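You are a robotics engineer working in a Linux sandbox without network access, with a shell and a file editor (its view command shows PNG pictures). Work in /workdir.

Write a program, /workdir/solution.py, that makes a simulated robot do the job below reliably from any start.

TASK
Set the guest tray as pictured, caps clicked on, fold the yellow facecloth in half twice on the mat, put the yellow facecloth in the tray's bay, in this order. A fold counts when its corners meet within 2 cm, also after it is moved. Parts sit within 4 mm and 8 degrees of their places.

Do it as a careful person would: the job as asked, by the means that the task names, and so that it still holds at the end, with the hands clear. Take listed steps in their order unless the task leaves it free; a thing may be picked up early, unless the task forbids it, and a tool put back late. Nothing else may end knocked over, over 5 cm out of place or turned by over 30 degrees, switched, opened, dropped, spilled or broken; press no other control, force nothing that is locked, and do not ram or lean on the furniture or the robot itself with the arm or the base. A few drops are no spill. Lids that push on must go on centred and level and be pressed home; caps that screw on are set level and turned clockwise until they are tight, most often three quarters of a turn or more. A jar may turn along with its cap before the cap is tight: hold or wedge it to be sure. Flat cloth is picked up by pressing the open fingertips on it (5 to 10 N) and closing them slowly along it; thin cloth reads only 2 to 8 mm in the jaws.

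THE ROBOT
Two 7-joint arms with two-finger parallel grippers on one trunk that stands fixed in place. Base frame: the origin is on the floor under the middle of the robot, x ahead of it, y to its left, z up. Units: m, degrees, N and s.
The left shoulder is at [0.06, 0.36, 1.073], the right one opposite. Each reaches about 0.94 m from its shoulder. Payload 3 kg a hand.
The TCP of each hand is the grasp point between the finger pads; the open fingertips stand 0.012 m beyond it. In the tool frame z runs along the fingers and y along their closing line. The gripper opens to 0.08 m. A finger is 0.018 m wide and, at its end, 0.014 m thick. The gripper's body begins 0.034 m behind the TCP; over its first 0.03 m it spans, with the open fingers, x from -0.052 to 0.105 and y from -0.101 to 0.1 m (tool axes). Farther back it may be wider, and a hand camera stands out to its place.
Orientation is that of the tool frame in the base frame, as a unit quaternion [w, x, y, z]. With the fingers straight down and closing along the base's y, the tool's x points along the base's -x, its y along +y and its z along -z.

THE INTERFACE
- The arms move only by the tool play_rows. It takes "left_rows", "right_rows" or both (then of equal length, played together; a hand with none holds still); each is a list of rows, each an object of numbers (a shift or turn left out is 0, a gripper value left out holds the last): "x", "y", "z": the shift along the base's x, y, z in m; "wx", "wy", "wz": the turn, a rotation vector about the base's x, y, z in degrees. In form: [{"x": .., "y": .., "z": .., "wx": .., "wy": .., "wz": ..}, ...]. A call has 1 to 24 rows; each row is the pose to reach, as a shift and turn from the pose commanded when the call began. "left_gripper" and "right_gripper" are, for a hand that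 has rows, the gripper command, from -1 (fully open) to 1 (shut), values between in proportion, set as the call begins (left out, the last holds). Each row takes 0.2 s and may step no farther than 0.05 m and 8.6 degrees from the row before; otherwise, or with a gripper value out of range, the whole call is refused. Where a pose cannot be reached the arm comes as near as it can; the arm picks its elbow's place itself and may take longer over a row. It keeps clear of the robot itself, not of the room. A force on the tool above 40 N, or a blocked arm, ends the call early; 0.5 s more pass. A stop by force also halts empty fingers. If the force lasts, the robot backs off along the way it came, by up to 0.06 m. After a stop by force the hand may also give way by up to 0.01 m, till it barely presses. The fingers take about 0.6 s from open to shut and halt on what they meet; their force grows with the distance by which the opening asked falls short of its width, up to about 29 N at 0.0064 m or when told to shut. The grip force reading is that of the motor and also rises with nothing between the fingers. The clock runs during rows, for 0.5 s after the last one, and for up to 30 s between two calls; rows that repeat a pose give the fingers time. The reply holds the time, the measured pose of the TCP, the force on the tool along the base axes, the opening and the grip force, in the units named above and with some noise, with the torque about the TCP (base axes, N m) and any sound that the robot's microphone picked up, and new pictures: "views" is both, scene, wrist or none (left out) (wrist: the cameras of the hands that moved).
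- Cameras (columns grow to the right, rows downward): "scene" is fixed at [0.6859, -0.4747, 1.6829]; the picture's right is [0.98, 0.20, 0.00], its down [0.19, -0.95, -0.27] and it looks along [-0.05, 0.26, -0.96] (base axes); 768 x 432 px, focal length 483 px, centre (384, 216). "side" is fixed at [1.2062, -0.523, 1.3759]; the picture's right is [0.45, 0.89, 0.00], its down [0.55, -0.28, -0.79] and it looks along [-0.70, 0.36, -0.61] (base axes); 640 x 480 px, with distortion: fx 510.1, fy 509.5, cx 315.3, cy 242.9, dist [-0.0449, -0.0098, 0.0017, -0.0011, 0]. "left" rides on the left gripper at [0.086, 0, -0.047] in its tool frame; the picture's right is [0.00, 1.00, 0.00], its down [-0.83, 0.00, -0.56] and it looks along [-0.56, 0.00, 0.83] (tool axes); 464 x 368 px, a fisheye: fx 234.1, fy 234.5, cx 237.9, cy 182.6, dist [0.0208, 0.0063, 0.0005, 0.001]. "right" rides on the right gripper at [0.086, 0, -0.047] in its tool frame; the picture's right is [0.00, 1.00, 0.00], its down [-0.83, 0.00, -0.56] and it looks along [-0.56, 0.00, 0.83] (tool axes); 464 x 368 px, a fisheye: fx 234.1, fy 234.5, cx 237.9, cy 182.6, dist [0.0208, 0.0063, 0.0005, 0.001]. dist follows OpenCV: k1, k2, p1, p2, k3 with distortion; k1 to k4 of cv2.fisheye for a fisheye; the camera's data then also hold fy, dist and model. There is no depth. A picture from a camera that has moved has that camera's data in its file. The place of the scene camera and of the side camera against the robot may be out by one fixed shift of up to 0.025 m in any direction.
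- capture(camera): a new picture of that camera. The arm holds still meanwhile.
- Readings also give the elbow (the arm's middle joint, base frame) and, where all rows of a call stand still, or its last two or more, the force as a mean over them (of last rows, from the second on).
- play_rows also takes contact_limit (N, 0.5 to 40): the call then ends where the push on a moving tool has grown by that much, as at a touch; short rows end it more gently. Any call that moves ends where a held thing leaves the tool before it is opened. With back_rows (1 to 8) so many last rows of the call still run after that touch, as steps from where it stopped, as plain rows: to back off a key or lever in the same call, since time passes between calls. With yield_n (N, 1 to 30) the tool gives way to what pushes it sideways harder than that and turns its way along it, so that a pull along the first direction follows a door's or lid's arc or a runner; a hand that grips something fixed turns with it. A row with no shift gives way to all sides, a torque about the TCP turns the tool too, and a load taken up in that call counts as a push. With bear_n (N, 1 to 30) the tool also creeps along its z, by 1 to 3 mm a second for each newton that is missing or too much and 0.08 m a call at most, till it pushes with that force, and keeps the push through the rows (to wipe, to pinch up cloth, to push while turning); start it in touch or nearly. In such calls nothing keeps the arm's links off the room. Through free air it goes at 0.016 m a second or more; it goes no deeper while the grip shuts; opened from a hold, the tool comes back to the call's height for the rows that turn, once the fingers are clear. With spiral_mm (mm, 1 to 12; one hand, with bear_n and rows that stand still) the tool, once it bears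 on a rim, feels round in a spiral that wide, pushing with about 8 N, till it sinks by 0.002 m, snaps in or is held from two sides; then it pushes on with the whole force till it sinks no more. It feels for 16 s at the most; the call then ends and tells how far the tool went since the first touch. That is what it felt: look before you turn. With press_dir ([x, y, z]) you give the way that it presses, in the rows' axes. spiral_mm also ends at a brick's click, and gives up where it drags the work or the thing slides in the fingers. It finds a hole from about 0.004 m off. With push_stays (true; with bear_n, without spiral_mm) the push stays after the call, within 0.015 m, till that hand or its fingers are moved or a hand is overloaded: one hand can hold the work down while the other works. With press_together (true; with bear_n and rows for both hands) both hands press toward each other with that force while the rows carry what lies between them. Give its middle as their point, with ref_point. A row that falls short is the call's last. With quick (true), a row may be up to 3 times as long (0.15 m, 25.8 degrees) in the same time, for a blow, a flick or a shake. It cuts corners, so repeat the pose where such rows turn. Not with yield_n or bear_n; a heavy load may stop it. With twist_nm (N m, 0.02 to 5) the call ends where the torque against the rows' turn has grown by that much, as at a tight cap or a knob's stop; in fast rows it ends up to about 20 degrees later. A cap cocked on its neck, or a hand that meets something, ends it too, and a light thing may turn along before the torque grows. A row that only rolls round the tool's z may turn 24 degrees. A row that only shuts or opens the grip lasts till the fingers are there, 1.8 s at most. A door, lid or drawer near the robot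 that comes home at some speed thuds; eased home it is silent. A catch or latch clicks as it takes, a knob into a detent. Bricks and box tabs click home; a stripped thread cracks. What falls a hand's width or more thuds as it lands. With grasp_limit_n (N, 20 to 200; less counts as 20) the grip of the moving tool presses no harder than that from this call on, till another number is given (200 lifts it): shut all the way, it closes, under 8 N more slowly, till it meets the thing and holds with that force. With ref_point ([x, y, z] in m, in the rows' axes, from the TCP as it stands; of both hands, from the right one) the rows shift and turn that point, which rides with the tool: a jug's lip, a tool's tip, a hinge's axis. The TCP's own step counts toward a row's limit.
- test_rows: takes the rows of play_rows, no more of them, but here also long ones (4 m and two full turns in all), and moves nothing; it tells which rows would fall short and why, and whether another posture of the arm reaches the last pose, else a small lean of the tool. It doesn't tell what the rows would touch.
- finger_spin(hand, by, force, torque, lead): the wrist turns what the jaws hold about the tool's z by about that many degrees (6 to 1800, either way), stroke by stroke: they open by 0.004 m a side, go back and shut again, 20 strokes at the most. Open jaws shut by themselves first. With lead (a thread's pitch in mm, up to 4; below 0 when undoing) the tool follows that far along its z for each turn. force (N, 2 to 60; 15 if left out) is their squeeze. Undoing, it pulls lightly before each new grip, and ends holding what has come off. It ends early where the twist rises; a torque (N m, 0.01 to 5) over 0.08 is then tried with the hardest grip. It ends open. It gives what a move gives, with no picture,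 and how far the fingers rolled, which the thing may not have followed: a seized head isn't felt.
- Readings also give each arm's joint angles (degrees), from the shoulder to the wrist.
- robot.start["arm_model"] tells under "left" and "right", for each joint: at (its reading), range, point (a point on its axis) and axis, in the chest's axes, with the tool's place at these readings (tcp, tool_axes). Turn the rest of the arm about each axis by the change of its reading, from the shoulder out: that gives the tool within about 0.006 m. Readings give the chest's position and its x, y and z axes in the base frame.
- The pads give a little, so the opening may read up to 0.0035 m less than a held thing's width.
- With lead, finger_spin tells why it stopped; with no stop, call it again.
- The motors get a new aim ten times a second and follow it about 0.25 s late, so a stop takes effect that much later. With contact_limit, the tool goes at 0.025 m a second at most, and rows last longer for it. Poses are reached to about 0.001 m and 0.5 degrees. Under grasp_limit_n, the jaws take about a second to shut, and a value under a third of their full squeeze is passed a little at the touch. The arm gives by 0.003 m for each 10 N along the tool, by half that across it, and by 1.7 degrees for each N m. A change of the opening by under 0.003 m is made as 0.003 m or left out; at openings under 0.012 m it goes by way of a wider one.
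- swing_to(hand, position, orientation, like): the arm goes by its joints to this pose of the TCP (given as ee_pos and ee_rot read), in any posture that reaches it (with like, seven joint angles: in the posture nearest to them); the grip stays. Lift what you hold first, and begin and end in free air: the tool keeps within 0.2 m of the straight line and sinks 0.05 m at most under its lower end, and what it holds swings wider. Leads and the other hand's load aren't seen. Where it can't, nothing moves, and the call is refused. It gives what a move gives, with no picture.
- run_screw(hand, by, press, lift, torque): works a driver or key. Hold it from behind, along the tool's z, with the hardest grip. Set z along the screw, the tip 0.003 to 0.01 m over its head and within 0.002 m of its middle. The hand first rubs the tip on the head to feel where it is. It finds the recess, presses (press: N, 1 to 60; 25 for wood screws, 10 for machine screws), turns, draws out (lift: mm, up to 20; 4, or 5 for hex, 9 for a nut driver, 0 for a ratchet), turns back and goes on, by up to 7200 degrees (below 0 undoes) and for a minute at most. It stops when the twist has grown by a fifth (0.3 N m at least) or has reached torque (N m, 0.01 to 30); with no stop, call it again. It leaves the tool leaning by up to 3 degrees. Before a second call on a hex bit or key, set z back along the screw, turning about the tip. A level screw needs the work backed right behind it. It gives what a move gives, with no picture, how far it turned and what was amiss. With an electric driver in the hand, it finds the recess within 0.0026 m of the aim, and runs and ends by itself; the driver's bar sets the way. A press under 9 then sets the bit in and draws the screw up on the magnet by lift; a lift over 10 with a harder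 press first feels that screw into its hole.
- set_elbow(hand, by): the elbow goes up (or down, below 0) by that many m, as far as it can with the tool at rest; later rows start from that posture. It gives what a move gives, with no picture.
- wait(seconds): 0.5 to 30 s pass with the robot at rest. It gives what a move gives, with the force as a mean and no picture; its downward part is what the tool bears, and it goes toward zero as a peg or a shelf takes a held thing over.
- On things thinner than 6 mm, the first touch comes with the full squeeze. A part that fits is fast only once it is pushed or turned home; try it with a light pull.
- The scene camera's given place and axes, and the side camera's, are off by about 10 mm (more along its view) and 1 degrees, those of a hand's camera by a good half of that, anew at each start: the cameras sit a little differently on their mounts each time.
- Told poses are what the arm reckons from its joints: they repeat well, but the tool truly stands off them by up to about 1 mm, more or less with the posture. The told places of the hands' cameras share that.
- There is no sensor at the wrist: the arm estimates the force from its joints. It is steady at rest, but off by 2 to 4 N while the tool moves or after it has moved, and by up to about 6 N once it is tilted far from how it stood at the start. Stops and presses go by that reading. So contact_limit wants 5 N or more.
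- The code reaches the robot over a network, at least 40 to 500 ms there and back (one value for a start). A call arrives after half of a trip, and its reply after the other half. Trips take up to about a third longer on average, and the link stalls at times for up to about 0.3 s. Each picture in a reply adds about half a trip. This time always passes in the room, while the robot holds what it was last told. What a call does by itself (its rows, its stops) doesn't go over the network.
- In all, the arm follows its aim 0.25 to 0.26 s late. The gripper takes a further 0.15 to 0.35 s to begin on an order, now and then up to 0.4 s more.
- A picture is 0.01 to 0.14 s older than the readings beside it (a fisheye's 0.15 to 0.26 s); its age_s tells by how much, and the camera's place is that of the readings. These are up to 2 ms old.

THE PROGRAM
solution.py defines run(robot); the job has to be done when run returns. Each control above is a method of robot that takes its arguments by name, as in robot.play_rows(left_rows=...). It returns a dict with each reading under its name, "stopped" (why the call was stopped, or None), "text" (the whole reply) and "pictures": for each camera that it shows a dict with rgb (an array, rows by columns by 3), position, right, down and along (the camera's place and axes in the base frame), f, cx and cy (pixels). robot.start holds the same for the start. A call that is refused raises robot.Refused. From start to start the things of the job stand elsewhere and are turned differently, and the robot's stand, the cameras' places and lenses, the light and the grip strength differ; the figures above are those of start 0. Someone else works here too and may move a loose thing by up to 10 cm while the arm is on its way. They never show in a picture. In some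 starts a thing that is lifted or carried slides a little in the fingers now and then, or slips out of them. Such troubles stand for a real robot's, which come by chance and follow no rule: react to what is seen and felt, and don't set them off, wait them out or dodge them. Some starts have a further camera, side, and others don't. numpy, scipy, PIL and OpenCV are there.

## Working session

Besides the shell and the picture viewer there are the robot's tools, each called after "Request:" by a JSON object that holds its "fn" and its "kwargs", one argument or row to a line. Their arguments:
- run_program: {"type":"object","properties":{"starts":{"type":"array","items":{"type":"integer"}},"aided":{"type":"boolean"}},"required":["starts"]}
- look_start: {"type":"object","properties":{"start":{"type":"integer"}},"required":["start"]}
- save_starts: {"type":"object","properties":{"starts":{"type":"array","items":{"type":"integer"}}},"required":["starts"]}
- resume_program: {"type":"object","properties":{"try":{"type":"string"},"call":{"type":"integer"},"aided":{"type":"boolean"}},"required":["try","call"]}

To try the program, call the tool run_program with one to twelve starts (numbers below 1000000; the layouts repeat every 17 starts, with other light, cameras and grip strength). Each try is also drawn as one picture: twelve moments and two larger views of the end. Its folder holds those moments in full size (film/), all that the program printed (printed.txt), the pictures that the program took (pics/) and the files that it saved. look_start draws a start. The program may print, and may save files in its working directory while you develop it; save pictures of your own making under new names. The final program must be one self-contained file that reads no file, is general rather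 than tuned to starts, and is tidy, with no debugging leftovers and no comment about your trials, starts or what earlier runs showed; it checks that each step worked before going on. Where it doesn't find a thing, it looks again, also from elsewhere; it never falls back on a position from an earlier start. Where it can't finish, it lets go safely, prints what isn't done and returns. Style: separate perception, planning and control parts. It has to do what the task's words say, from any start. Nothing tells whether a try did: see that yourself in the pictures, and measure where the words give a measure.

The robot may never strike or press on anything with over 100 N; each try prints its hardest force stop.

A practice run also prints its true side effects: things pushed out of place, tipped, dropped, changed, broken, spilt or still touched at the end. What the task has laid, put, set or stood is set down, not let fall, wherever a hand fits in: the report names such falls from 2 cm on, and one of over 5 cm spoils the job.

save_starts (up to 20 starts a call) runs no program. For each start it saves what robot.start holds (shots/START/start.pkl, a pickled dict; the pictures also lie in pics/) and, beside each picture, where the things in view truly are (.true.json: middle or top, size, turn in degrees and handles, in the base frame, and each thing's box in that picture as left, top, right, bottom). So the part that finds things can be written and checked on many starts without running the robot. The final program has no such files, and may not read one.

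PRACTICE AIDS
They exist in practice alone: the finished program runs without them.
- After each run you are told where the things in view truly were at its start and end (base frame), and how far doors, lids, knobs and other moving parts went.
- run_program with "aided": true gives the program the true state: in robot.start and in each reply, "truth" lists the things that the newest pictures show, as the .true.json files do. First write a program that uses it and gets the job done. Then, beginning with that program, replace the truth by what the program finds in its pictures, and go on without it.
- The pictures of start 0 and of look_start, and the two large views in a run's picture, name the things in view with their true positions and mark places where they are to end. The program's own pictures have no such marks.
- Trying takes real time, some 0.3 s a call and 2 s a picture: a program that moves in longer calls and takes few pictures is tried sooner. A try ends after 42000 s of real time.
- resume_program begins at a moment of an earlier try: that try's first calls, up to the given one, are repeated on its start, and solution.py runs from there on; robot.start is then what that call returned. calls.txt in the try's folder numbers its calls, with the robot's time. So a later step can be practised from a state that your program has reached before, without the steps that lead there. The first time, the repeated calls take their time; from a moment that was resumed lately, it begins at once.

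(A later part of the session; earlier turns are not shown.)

View /workdir/v/a.png

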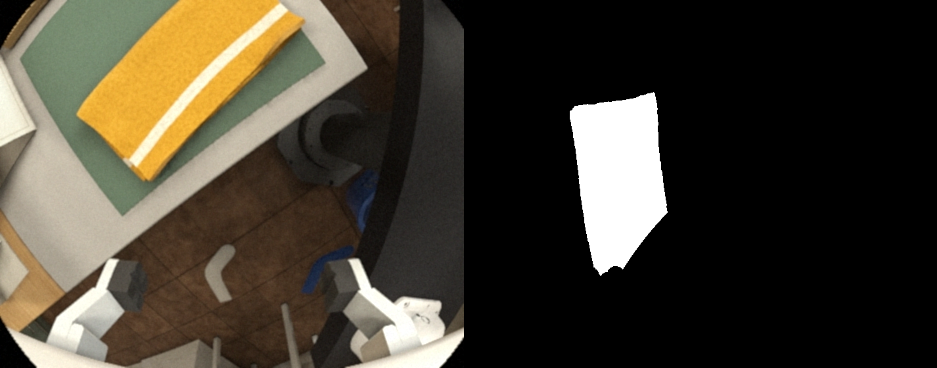

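```bash
cd /workdir && wc -l src/*.py && cat build.py && cat src/i_cloth.py
```

```text
   135 src/a_base.py
   105 src/a_kit.py
   181 src/b_view.py
   291 src/c_find.py
   142 src/d_cloth.py
   305 src/e_plan.py
   228 src/e_plan2.py
   140 src/f_rig.py
   131 src/g_worker.py
   186 src/h_tray.py
   214 src/i_cloth.py
  2058 total
import sys,glob
# build.py [exp file]  -> solution.py ; lib.py (no experiment) is always written too
src=''.join(open(f).read() for f in sorted(glob.glob('/workdir/src/*.py')))
open('/workdir/lib.py','w').write(src)
if len(sys.argv)>1: src+="\n\nimport sys; sys.path.insert(0,'/workdir')\nfrom dev import *\n"+open(sys.argv[1]).read()
open('/workdir/solution.py','w').write(src)


# ======================================================================================
# The job: spreading and folding the cloth
# ======================================================================================

EMPTY_WIDTH, CLOTH_GRIP = 0.0015, 29
SLIDE_PRESS, SLIDE_GRIP = 6, 0.85
NEAT, SPOILT = 0.007, 0.055


class Folder:
    """Opens the heap of cloth out on the mat, folds it twice and lays it in the bay."""

    def __init__(self, worker):
        self.worker, self.rig, self.scene = worker, worker.rig, worker.scene
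        self.planner = ClothPlanner(self.scene, {side: Arm(self.rig.shoulder(side), side) for side in HANDED}, left_rest(self.rig))

    def follow(self, stations, **options):
        """Take the hands through the stations. Returns why they stopped, or None."""
        return self.rig.move_both(self.planner.routes(stations), **options)

    def can(self, poses, stations):
        """Whether the hands can get to a pinch and go on through these stations."""
        stations = self.planner.approach(poses) + stations
        return self.planner.is_clear(stations) and self.rig.can(self.planner.routes(stations))

    def look(self, middle=LAY_TO[:2] + [0.09, 0], height=0.35, z=0.009):
        """The cloth from straight above that spot."""
        for middle, turn, height in ((middle, 50, height), ((0.1, -0.05), 0, 0.42), ((-0.05, -0.1), 110, 0.42)):
            yaw = self.worker.arm.outward(np.array(middle)) + turn
            hand_pose = viewpoint(middle + height / 4 * direction(yaw), height, yaw, -20)
            self.worker.go(self.worker.arm.within_reach(hand_pose), FULL_OPENING)
            view = self.worker.look()
            if self.scene.see_cloth(view):
                return ClothSight(view, z)
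        raise Trouble("the cloth was not found")

    def pinch(self, poses, nip, above=0.004):
        """Come down to just above the poses, press the open fingertips on the cloth and shut them.

        Returns False if the way was blocked.
        """
        over = self.planner.routes(self.planner.approach(poses)[:-1])
        if (self.worker.go(over["right"][0], nip.opening)
                or (len(poses) == 2 and self.rig.move("left", over["left"][-1], opening=nip.opening))
                or self.rig.move_both({side: [at_height(poses[side], 0.085)] for side in poses})
                or self.rig.move_both({side: [raised(poses[side], above)] for side in poses}, step=0.015)):
            return False
        self.press_and_shut(poses, above + nip.layers * 0.004, nip)
        return True

    def press_and_shut(self, sides, depth, nip):
        self.rig.stay(sides, 5 + int(depth / 0.004), bear_n=nip.press)
        if nip.sweep:
            start = self.worker.pose
            end = start + pose(nip.sweep * direction(start[3] + 90 * np.sign(start[5])), 0, 0)
            self.rig.play({HAND: line(start, end, 4)}, {HAND: 0.0}, bear_n=nip.press, grasp_limit_n=CLOTH_GRIP)
        self.rig.stay(sides, 4 if nip.sweep else 8, 0.0, bear_n=nip.press, grasp_limit_n=CLOTH_GRIP)
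        self.rig.stay(sides, 1)
        NOTE("pinched", *[(side, self.rig.width(side), round(float(self.rig.pose(side)[2]), 4)) for side in sides])

    def pinch_again(self, poses, toward):
        """Let the hands that caught nothing pinch once more, wider and a little nearer to a spot."""
        empty = [side for side in poses if not self.holds([side])]
        inward = {side: poses[side] + pose(0.007 * direction(heading(toward - poses[side][:2])), 0, 0) for side in empty}
        if not self.rig.move_both({side: [at_height(poses[side], 0.04), at_height(inward[side], 0.036)] for side in empty},
                                  {side: 0.06 for side in empty}, hold=2):
            self.press_and_shut(empty, 0.02, ONE_LAYER)

    def holds(self, sides):
        return all(EMPTY_WIDTH < self.rig.width(side) < 0.03 for side in sides)

    def release(self, sides, way=None):
        """Let go and rise. Drawing the fingers off toward a heading unrolls the pinched hem."""
        self.rig.grip(sides, 0.03 if way is not None else 0.06)
        stations = [{side: self.rig.pose(side) for side in sides}]
        if way is not None:
            stations = [{side: now + pose(0.035 * direction(way), 0.008, 0) for side, now in stations[0].items()}]
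        self.follow(stations + [{side: raised(now, 0.05) for side, now in stations[0].items()}], step=0.02)
        if len(sides) == 2:
            self.follow([{side: at_height(now, OVER_BOARD) for side, now in stations[0].items()}])
            rest_left_arm(self.rig)

    def spread(self):
        """Hang the cloth up and lay it down again until it lies flat. Returns how it is seen then."""
        released = None
        for attempt in range(25):
            NOTE("look", attempt)
            sight = self.look()
            CLOTH("sight", sight)
            if sight.is_flat() and box_distance(*sight.corners.T, MAT_HALF).max() < 0.015:
                if (plan := self.planner.folding(sight, FIRST_FOLD)) and self.can(*plan):
                    return sight
                NOTE("flat but no fold", plan is None)
            released = self.open_out(sight, self.planner.opening_grips(sight, min(0.03 * attempt, 0.4), released))
        raise Trouble("the cloth would not lie flat")

    def open_out(self, sight, grips):
        """Take the first grip that the arms can manage, hang the cloth from it and lay it down across the mat.

        Returns the spots where two hands let go of it, or None.
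        """
        poses = next((poses for poses in grips[:25] if self.can(poses, self.planner.hanging(poses))), None)
        if poses is None:
            return self.fetch(sight)
        NOTE("grip", *[(side, p.round(3).tolist()) for side, p in poses.items()])
        NOTE("rank", [g is poses for g in grips].index(True))
        if self.pinch(poses, ONE_LAYER, 0.027) and not self.holds(poses):
            self.pinch_again(poses, sight.outline.mean(0))
        if not self.holds(poses):
            self.release(poses)
            return None
        self.follow(self.planner.hanging(poses))
        span = self.stretch() if len(poses) == 2 else None
        CLOTH("hang")
        self.follow(self.planner.laying(span), step=0.03)
        released = {side: self.rig.pose(side)[:2] for side in poses}
        self.release(poses, 180 if span else heading(np.subtract(LAY_TO_ONE, LAY_FROM_ONE)))
        return released if span else None

    def fetch(self, sight):
        """Take the cloth by its middle and put it on the middle of the mat."""
        plan = self.planner.fetching(sight)
        if plan is None:
            raise Trouble("the cloth is out of reach")
        poses, stations = plan
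        if self.pinch(poses, BUNCH, 0.025) and self.holds(poses):
            self.follow(stations, step=0.03)
        self.release(poses)

    def stretch(self):
        """Draw the hands apart until the cloth between them is taut. Returns the span at which it just sags."""
        def span():
            return length((self.rig.pose("left") - self.rig.pose("right"))[:2])

        self.follow(self.planner.stretching(span() + 0.004), step=0.004)
        taut = self.follow(self.planner.stretching(EDGE_SPAN), step=0.005, contact_limit=6)
        NOTE("span", span(), bool(taut), self.rig.width("left"), self.rig.width("right"))
        return span() - 0.005

    def fold(self, sight, fold):
        """Carry the flap over and square it up. Returns how the cloth is seen then, or None if the fold failed."""
        plan = self.planner.folding(sight, fold)
        if plan is None or not self.can(*plan):
            NOTE("no fold plan", plan is None)
            return None
        poses, arc = plan
        CLOTH("before")
        carried = self.pinch(poses, fold.nip) and self.holds(poses) and not self.follow(arc, step=0.02, hold=1)
        self.release(poses, fold.way if carried else None)
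        return self.square_up(fold, sight.edges(fold.way)[1].mean(0), MAT_TOP, fold.layers // 2)

    def square_up(self, fold, edge, ground, tag):
        """Slide the top of a fold until its corners meet; edge is about where its open edge lies.

        Returns how the cloth is seen then, or None if that does not help.
        """
        surface = ground + fold.layers * CLOTH_THICKNESS
        for attempt in range(5):
            NOTE("folded", tag)
            sight = self.look(edge + 0.02 * direction(fold.way), 0.27, (ground + 2 * surface) / 3)
            CLOTH("fold%d" % tag, sight)
            if not sight.is_folded(1 / fold.layers):
                return None
            flaps = [(flap, side, 2 * (reach - flap.top)) for side, reach in fold.reaches for flap in [sight.flap(fold.way, side)]]
            NOTE("flaps", *[np.round([flap.top, flap.whole, short], 3) * 1000 for flap, _, short in flaps])
            worst = max(abs(short) for *_, short in flaps)
            if worst < NEAT + 0.002 * attempt:
                return sight
            if worst > SPOILT or attempt == 4:
                return None
            for flap, side, short in flaps:
                if abs(short) > NEAT:
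                    spot = flap.at(flap.top - (0.028 if short > 0 else 0.06)) - 0.018 * direction(side)
                    self.slide(spot, short / SLIDE_GRIP * direction(flap.way), surface)

    def slide(self, xy, shift, surface):
        """Draw the top layer along under the shut fingertips."""
        hand_pose = self.planner.pinch(HAND, [pose(xy, surface + 0.008, yaw) for yaw in range(0, 360, 30)])[1]
        if hand_pose is None or self.worker.go(raised(hand_pose, 0.05), 0.0):
            return
        self.rig.move(HAND, raised(hand_pose, 0.002), step=0.012)
        self.rig.stay([HAND], 5, bear_n=SLIDE_PRESS)
        NOTE("slide", shift, self.worker.pose[2] - surface, self.rig.force(HAND))
        self.rig.move(HAND, self.worker.pose + pose(shift, 0, 0), step=0.003, hold=1, bear_n=SLIDE_PRESS)
        self.worker.rise(0.04)

    def stow(self, sight):
        """Lay the folded cloth into the bay. Tells whether it lies there with its corners together."""
        plan = self.planner.stowing(sight)
        if plan is None or not self.can(*plan):
            NOTE("no stow plan", plan is None)
            return False
        poses, stations = plan
        carried = (self.pinch(poses, FOUR_LAYERS) and self.holds(poses)
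                   and not self.follow(stations[:3], step=0.025) and not self.follow(stations[3:], step=0.015))
        self.release(poses)
        sight = carried and self.square_up(SECOND_FOLD, self.scene.tray([-0.02, -0.06, 0])[:2], TRAY_FLOOR, 3)
        if sight:
            outline = self.scene.tray.local(np.column_stack([sight.outline, np.zeros(len(sight.outline))]))
            NOTE("in bay", outline.min(0), outline.max(0))
        return bool(sight) and np.abs(outline[:, :2]).max() < TRAY_HALF_WIDTH + 0.003

    def fold_and_stow(self):
        """Do both folds and stow the cloth, beginning afresh whenever a step has spoilt it."""
        for _ in range(2):
            NOTE("round")
            sight = self.spread()
            for fold in (FIRST_FOLD, SECOND_FOLD):
                sight = sight and self.fold(sight, fold)
            if sight and self.stow(sight):
                return
        raise Trouble("the cloth is not folded and in the bay")
```

```bash
cd /workdir && cat src/d_cloth.py src/e_plan2.py
```

```text
# ======================================================================================
# Perception: the cloth
# ======================================================================================

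CLOTH_SIDE, CLOTH_THICKNESS = 0.25, 0.006
STRIPE_FROM_EDGE, LAYER_STEP = 0.037, 0.06
CLOTH_CHART = Chart((-0.3, -0.3), (0.42, 0.26), 0.001)


@dataclass
class Tip:
    """A point that stands out of the cloth's outline; its merit tells how like a true corner it is."""
    xy: np.ndarray
    inward: float
    merit: float
    index: int


@dataclass
class Flap:
    """A band across a folded cloth, from the fold's back: how far the top layer reaches along it, and how far any."""
    start: np.ndarray
    way: float
    top: float
    whole: float

    def at(self, distance):
        return self.start + distance * direction(self.way)


class ClothSight:
    """The cloth as seen from straight above."""

    def __init__(self, view, z=0.009):
        self.view, self.z = view, z
        near = cv2.dilate(cloth_mask(view).astype(np.uint8), disc(10))
        yellow = cv2.morphologyEx(near * (view.likeness("yellow") > 0.8), cv2.MORPH_CLOSE, disc(9))
        on_mat = silhouette(view, resample(rectangle(*MAT_HALF - 0.006, MAT_TOP), 0.02))
        not_green = ((view.chroma[..., 0] - view.grey[0] > -0.05) & (view.light > 3.3)) | (view.light > 5.4)
        body = cv2.morphologyEx(np.where(on_mat, near * not_green, yellow), cv2.MORPH_OPEN, disc(1)) > 0
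        self.mask = cv2.erode((CLOTH_CHART.of(view, body, z) > 0.5).astype(np.uint8), disc(3)) > 0
        pale = cv2.morphologyEx((body & (view.likeness("yellow") < 0.45)).astype(np.uint8), cv2.MORPH_OPEN, disc(2))
        self.stripes = CLOTH_CHART.of(view, pale, z) > 0.5
        self.area = self.mask.sum() * CLOTH_CHART.cell ** 2
        contours = cv2.findContours(self.mask.astype(np.uint8), cv2.RETR_EXTERNAL, cv2.CHAIN_APPROX_NONE)[0]
        self.outline = np.zeros((0, 2))
        if contours:
            cells = ndimage.gaussian_filter1d(max(contours, key=len)[::-1, 0].astype(float), 1.5, axis=0, mode="wrap")
            self.outline = resample(CLOTH_CHART.low + cells * CLOTH_CHART.cell, 0.003)

    def covers(self, xy):
        cells = np.moveaxis((np.asarray(xy) - CLOTH_CHART.low)[..., ::-1] / CLOTH_CHART.cell, -1, 0)
        return ndimage.map_coordinates(self.mask, cells, order=0)

    def _bend(self, span):
        """How sharply the outline turns at each point, taken over that span to either side."""
        step = round(span / length(self.outline[1] - self.outline[0]))
        before, after = self.outline - np.roll(self.outline, step, 0), np.roll(self.outline, -step, 0) - self.outline
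        turn = np.arctan2(after[:, 1], after[:, 0]) - np.arctan2(before[:, 1], before[:, 0])
        return wrap(np.degrees(turn)), after - before

    @cached_property
    def tips(self):
        (sharp, _), (broad, inward) = self._bend(0.009), self._bend(0.03)
        strength = sharp + broad
        stripes = CLOTH_CHART.xy[self.stripes]
        tips = []
        for k in np.flatnonzero((strength == ndimage.maximum_filter1d(strength, 15, mode="wrap")) & (broad > 25)):
            reach = np.linalg.norm(stripes - self.outline[k], axis=1)
            striped = min(np.sum((reach > 0.02) & (reach < 0.055)) / 400, 1) - min(np.sum(reach < 0.015) / 60, 1)
            merit = min(sharp[k], 85) / 85 + min(broad[k], 90) / 90 + 0.6 * striped - 1.5
            tips.append(Tip(self.outline[k], heading(inward[k]), merit, k))
        return tips

    def promise(self, tip, other):
        """How likely two tips are the ends of one edge of the cloth."""
        steps = abs(wrap(tip.index - other.index, 0, len(self.outline)))
        run = steps * np.linalg.norm(np.diff(self.outline, axis=0), axis=1).mean()
        too_far = np.clip((length(tip.xy - other.xy) - CLOTH_SIDE - 0.01) / 0.03, 0, 1)
        return tip.merit + other.merit - 1.3 * min(abs(run - CLOTH_SIDE) / 0.04, 1) - 3 * too_far

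    def edges(self, way):
        """The corners of the edge that faces away from that heading and of the one that faces it, each left to right."""
        back_to_front = self.corners[np.argsort(self.corners @ direction(way))].reshape(2, 2, 2)
        return np.array([edge[np.argsort(edge @ direction(way - 90))] for edge in back_to_front])

    def is_folded(self, share):
        """Whether the outline is roughly a rectangle with that share of the cloth's area."""
        box = np.prod(cv2.minAreaRect(self.outline.astype(np.float32))[1])
        return 0.88 < self.area / (share * CLOTH_SIDE ** 2) < 1.3 and self.area > 0.8 * box

    def is_flat(self):
        corners = self.corners
        sides, diagonals = (np.linalg.norm(corners - np.roll(corners, k, 0), axis=1) for k in (1, 2))
        return (self.area > 0.93 * CLOTH_SIDE ** 2 and np.abs(sides - CLOTH_SIDE).max() < 0.013
                and diagonals.min() > np.sqrt(2) * CLOTH_SIDE - 0.02)

    @cached_property
    def middle(self):
        """The spot that lies deepest within the outline."""
        depth = cv2.distanceTransform(self.mask.astype(np.uint8), cv2.DIST_L2, 3)
        return CLOTH_CHART.xy[np.unravel_index(np.argmax(depth), depth.shape)]

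    @cached_property
    def corners(self):
        """The corners of the largest quadrilateral in the outline, anticlockwise."""
        hull = cv2.convexHull(self.outline.astype(np.float32))[:, 0]
        box = cv2.boxPoints(cv2.minAreaRect(hull))
        middle = box.mean(0)
        return np.array([hull[np.argmax((hull - middle) @ (corner - middle))] for corner in box], float)

    def flap(self, way, side):
        """Measure from the fold's back toward a heading, along the edge that faces toward the heading side."""
        back, front = self.edges(side)[1][::int(np.sign(wrap(way - side))) * -1]
        way = heading(front - back)
        inward = direction(way - 90 * np.sign(wrap(side - way)))
        along, across = np.arange(-0.03, 0.2, 0.001), np.arange(0.01, 0.036, 0.001)
        band = back + along[:, None, None] * direction(way) + across[:, None] * inward
        covered = np.flatnonzero(np.mean(self.covers(band), axis=1) > 0.5)
        if not len(covered):
            return Flap(back, way, 0.0, 0.0)
        first, last = along[covered[0]] - 0.003, along[covered[-1]] + 0.003
        pixels = self.view.project(np.dstack([band, np.full(band.shape[:2], self.z + CLOTH_THICKNESS)]))
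        red = self.view.sample(np.log(self.view.rgb[..., 0] + 4.0), pixels, 0)
        yellow = self.view.sample(self.view.likeness("yellow"), pixels, 0)
        steps = np.max([self._steps(red, slant) for slant in np.linspace(-0.4, 0.4, 9)], axis=0)
        striped = ndimage.binary_opening(np.mean(yellow < 0.5, axis=1) > 0.8, np.ones(7)) & (along > first + 0.02) & (along < last - 0.008)
        steps[ndimage.binary_dilation(striped, iterations=6) | (along < first + 0.07) | (along > last - 0.005)] = 0
        self.debug = along - first, steps, striped
        peaks = along[(steps > LAYER_STEP) & (steps == ndimage.maximum_filter1d(steps, 7))]
        ends = [last, *peaks[:1], *(along[striped][:1] + STRIPE_FROM_EDGE)]
        return Flap(band[:, len(across) // 2][covered[0]] - 0.003 * direction(way), way, min(ends) - first, last - first)

    @staticmethod
    def _steps(brightness, slant):
        """How sharply a band darkens at each point of its length, across lines with that slant."""
        rows, columns = np.indices(brightness.shape)
        profile = ndimage.map_coordinates(brightness, [rows + slant * (columns - columns.mean()), columns], order=1, mode="nearest").mean(1)
        fall = -ndimage.gaussian_filter1d(profile, 1.0, order=1)
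        return 4 * (fall - np.clip(ndimage.median_filter(fall, 13), 0, None))


# ======================================================================================
# Planning: the cloth
# ======================================================================================

PINCH_OPENING, PINCH_HEIGHT = 0.044, 0.018
OVER_BOARD = 0.28
LEAST_SPAN, EDGE_SPAN = 0.15, 0.24
LAY_FROM, LAY_TO = np.array([0.22, -0.025, 0.31]), np.array([-0.085, -0.025, 0.032])
LAY_FROM_ONE, LAY_TO_ONE = (0.24, -0.15), (-0.11, 0.08)


@dataclass(frozen=True)
class Nip:
    """A pinch at the edge of so many layers, so far in.

    The hand tilts for its outer finger to reach under them all, and sweeps inward as it shuts
    so that its inner finger does not draw the top layer out of line.
    """
    layers: int
    opening: float
    inset: float
    press: float
    tilt: float = 0.0
    sweep: float = 0.0

    @property
    def surface(self):
        return MAT_TOP + self.layers * CLOTH_THICKNESS


@dataclass(frozen=True)
class Fold:
    """A fold in half: the flap travels toward a heading, in hands that pinch it at these shares of its edge.

    They stop short of the other edge by the lead, since the pinched hem unrolls when it is let go.
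    The skew lays the flap to the left: the next fold pushes its inner layer out the other way.
    When the corners meet, the flap reaches so far from the fold's back along the sides named by their headings.
    """
    way: float
    hands: tuple
    nip: Nip
    lead: float
    skew: float
    reaches: tuple

    @property
    def layers(self):
        return 2 * self.nip.layers


ONE_LAYER = Nip(1, 0.044, 0.016, 8)
BUNCH = Nip(2, 0.06, 0.0, 10)
TWO_LAYERS = Nip(2, 0.044, 0.012, 12, 9, 0.022)
FOUR_LAYERS = Nip(4, 0.076, 0.027, 12, 10, 0.016)
FIRST_FOLD = Fold(180, (("right", 0.085), ("left", 0.915)), ONE_LAYER, 0.059, 0.008, ((-90, 0.125), (90, 0.13)))
SECOND_FOLD = Fold(-90, (("right", 0.45),), TWO_LAYERS, 0.046, 0.0, ((180, 0.124),))


def tilted(hand_pose, way, tilt):
    """The pose, rolled so that the fingers point toward a heading along which the jaws close."""
    return np.array([*hand_pose[:5], tilt * np.sign(wrap(way - hand_pose[3]))])


def side_by_side(middle, z, course, span):
    """Both hands with their cameras outward; course is the heading from the right to the left one."""
    half = span / 2 * direction(course)
    return {"left": pose(middle + half, z, course - 180), "right": pose(middle - half, z, course)}


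def distance_to_segment(point, start, end):
    share = np.clip((point - start) @ (end - start) / length(end - start) ** 2, 0, 1)
    return length(start + share * (end - start) - point)


class ClothPlanner:
    """Chooses where the hands pinch the cloth, and the ways they carry it. A station is a pose for each hand."""

    def __init__(self, scene, arms, left_rest):
        self.scene, self.arms, self.left_rest = scene, arms, left_rest
        self.chance = np.random.default_rng(0)

    def routes(self, stations):
        """The stations as a route for each hand."""
        return {side: [self.arms[side].eased(station[side]) for station in stations] for side in stations[0]}

    def approach(self, poses):
        """The stations that lead to a pinch: first the right hand stands over its spot, then the left one."""
        over = {side: at_height(hand_pose, OVER_BOARD if len(poses) == 2 else 0.1) for side, hand_pose in poses.items()}
        return [{**over, "left": self.left_rest}] * (len(poses) == 2) + [over, poses]

    def is_clear(self, stations):
        """Whether the hands keep off each other, and off all that stands on the bench, along these stations."""
        points = obstacles(self.scene)
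        paths = {side: [step for start, end in zip(route, route[1:]) for step in line(start, end, 4)]
                 for side, route in self.routes(stations).items()}
        for station in (dict(zip(paths, steps)) for steps in zip(*paths.values())):
            for side, hand_pose in station.items():
                others = [self.arms[other].bulk(station[other]) for other in station if other != side]
                if (clearance(self.arms[side], hand_pose, PINCH_OPENING, points) < 0.002
                        or any(clearance(self.arms[side], hand_pose, PINCH_OPENING, bulk) < 0.012 for bulk in others)):
                    return False
        return True

    def pinch(self, side, choices):
        """The cost and the pose of the easiest of these pinches, leaning if the room or the reach asks for it."""
        planner, points = Planner(self.scene, self.arms[side]), obstacles(self.scene)
        for pitch in (0, -10, 10, -20, 20):
            poses = [hand_pose + [0, 0, 0, 0, pitch, 0] for hand_pose in choices]
            costs = [planner.strain(hand_pose, PINCH_OPENING, points, 0.003) for hand_pose in poses]
            if np.isfinite(min(costs)):
                return (min(costs) + abs(pitch) / 8) / 10, self.arms[side].wound(poses[np.argmin(costs)])
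        return np.inf, None

    @staticmethod
    def spot(sight, tip, yaw):
        """The spot nearest to a tip with cloth between the fingers and table under them, and how far off it is."""
        cells = Chart(tip.xy - 0.08, tip.xy + 0.08, 0.002).xy.reshape(-1, 2)
        cells = cells[np.all(cells > np.array([TABLE_END, TABLE_FRONT]) + 0.025, axis=1) & (cells[:, 0] < MAT_HALF[0] + 0.005)]
        cells = cells[sight.covers(cells)]
        jaws = Frame.level(0, 0, 0, yaw)(rectangle(0.006, 0.015, 0))[:, :2]
        costs = (np.linalg.norm(cells - tip.xy - 0.021 * direction(tip.inward), axis=1)
                 + 0.004 * np.sum(~sight.covers(cells[:, None] + jaws), axis=1))
        return (cells[np.argmin(costs)], costs.min()) if len(cells) else (tip.xy, np.inf)

    def _pair(self, sight, left, right, released):
        """The cost and the poses of pinching these tips with the left and the right hand."""
        course = wrap(heading(left.xy - right.xy), 100)
        (left, left_off), (right, right_off) = (self.spot(sight, tip, course) for tip in (left, right))
        room = min(distance_to_segment(left, self.arms["right"].shoulder[:2], right),
                   distance_to_segment(right, self.arms["left"].shoulder[:2], left))
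        if room < 0.13 or length(left - right) < LEAST_SPAN:
            return np.inf, None
        left_cost, left_pose = self.pinch("left", [pose(left, PINCH_HEIGHT, course - 180)])
        right_cost, right_pose = self.pinch("right", [pose(right, PINCH_HEIGHT, course)])
        cost = left_cost + right_cost + 12 * (left_off + right_off) + 5 * max(0.17 - room, 0)
        if not np.isfinite(cost) or abs(right_pose[3] - course) + abs(left_pose[3] - course + 180) > 1:
            return np.inf, None
        if released and max(length(left - released["left"]), length(right - released["right"])) < 0.07:
            cost += 1.0
        return cost, {"left": left_pose, "right": right_pose}

    def opening_grips(self, sight, doubt, released):
        """Pinches that may open the cloth up, the likeliest first: two corners of one edge if such show.

        The two spots that the hands have just released would only give the same heap again.
        """
        tips = sorted(sight.tips, key=lambda tip: -tip.merit)[:7]
        choices = []
        for tip in tips:
            for other in tips:
                if length(tip.xy - other.xy) > LEAST_SPAN:
                    cost, poses = self._pair(sight, tip, other, released)
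                    choices.append((cost - sight.promise(tip, other), poses))
            for yaw in (tip.inward - 90, tip.inward):
                xy, off = self.spot(sight, tip, yaw)
                cost, hand_pose = self.pinch("right", [pose(xy, PINCH_HEIGHT, yaw + turn) for turn in (0, 180)])
                choices.append((cost + 12 * off - tip.merit + 2.2, {"right": hand_pose}))
        choices = [(cost + doubt * self.chance.normal(), poses) for cost, poses in choices if np.isfinite(cost)]
        return [poses for _, poses in sorted(choices, key=lambda choice: choice[0])]

    @staticmethod
    def hanging(poses):
        """The stations that lift the pinched cloth clear and bring it to where it is laid down from."""
        if len(poses) == 1:
            return [{"right": at_height(poses["right"], 0.2)}, {"right": pose(LAY_FROM_ONE, 0.37, 135)}]
        left, right = poses["left"][:2], poses["right"][:2]
        middle, course = (left + right) / 2, wrap(heading(left - right), 100)
        span = np.clip(0.9 * length(left - right), LEAST_SPAN, EDGE_SPAN - 0.035)
        return [side_by_side(middle + (LAY_FROM[:2] - middle) * k ** 2, LAY_FROM[2] * k ** 0.6, course + (90 - course) * k, span)
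                for k in (0.2, 0.4, 0.6, 0.8, 1)]

    @staticmethod
    def stretching(span):
        return [side_by_side(LAY_FROM[:2], LAY_FROM[2], 90, span)]

    @staticmethod
    def laying(span=None):
        """The stations that lay the hanging cloth down, drawing it along a little; from one hand if there is no span."""
        if span is None:
            return [{"right": step} for step in line(pose(LAY_FROM_ONE, 0.37, 135), pose(LAY_TO_ONE, 0.032, 135), 4)]
        return [side_by_side(step[:2], step[2], 90, span) for step in line(LAY_FROM, LAY_TO, 4)]

    def nipping(self, side, edge, share, nip, turns):
        """The pose for a pinch at that share of an edge, with the hand at one of these turns from the way in, or None."""
        way = heading(edge[1] - edge[0]) + 90
        xy = edge[0] + share * (edge[1] - edge[0]) + nip.inset * direction(way)
        return self.pinch(side, [tilted(pose(xy, nip.surface + FINGERTIP, way + turn), way, nip.tilt) for turn in turns])[1]

    def folding(self, sight, fold):
        """The pinch for a fold and the stations of the arc that carries the flap over, or None if it cannot be made."""
        edge, goal = sight.edges(fold.way)
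        way = heading(goal[1] - goal[0]) + 90
        poses, starts, ends = {}, {}, {}
        for side, share in fold.hands:
            poses[side] = self.nipping(side, edge, share, fold.nip, [-90 * HANDED[side]] if len(fold.hands) == 2 else [-90, 90])
            if poses[side] is None:
                return None
            starts[side] = poses[side] + pose((fold.nip.sweep + 0.008) * direction(way), 0, 0)
            xy = goal[0] + share * (goal[1] - goal[0]) - fold.lead * direction(way) + fold.skew * direction(way + 90)
            ends[side] = tilted(pose(xy, 2 * fold.nip.surface + 0.014, poses[side][3]), way, -2 * fold.nip.tilt)
        arc = [{side: raised(starts[side] + (ends[side] - starts[side]) * (1 - np.cos(angle)) / 2, 0.085 * np.sin(angle)) for side in poses}
               for angle in np.linspace(0, np.pi, 9)[1:]]
        return poses, arc

    def stowing(self, sight):
        """The pinch at the last fold's back and the stations that lift the cloth and lay it into the bay, or None.

        The cloth is laid the same way up as it lay, or its layers would slip against each other.
        """
        back, _ = sight.edges(SECOND_FOLD.way)
        hand_pose = self.nipping("right", back, 0.5, FOUR_LAYERS, [90])
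        if hand_pose is None:
            return None
        tray, way = self.scene.tray, direction(heading(back[1] - back[0]) + 90)
        lifting = [pose(hand_pose[:2] + ahead * way, z, hand_pose[3]) for ahead, z in ((0.035, 0.08), (0.07, 0.18))]
        laying = [pose(tray([0, y, 0]), z, wrap(tray.yaw, hand_pose[3])) for y, z in ((-0.075, 0.18), (-0.075, 0.125), (0.0, 0.05))]
        return {"right": hand_pose}, [{"right": step} for step in lifting + laying]

    def fetching(self, sight):
        """A pinch in the middle of the cloth and the stations that carry it to the middle of the mat, or None."""
        height = PINCH_HEIGHT + self.scene.support(sight.middle) + 2 * CLOTH_THICKNESS
        hand_pose = self.pinch("right", [pose(sight.middle, height, yaw) for yaw in range(0, 360, 30)])[1]
        if hand_pose is None:
            return None
        stations = [at_height(hand_pose, 0.3), pose((0.06, -0.04), 0.3, hand_pose[3]), pose((-0.03, -0.02), 0.05, hand_pose[3])]
        return {"right": hand_pose}, [{"right": step} for step in stations]
```

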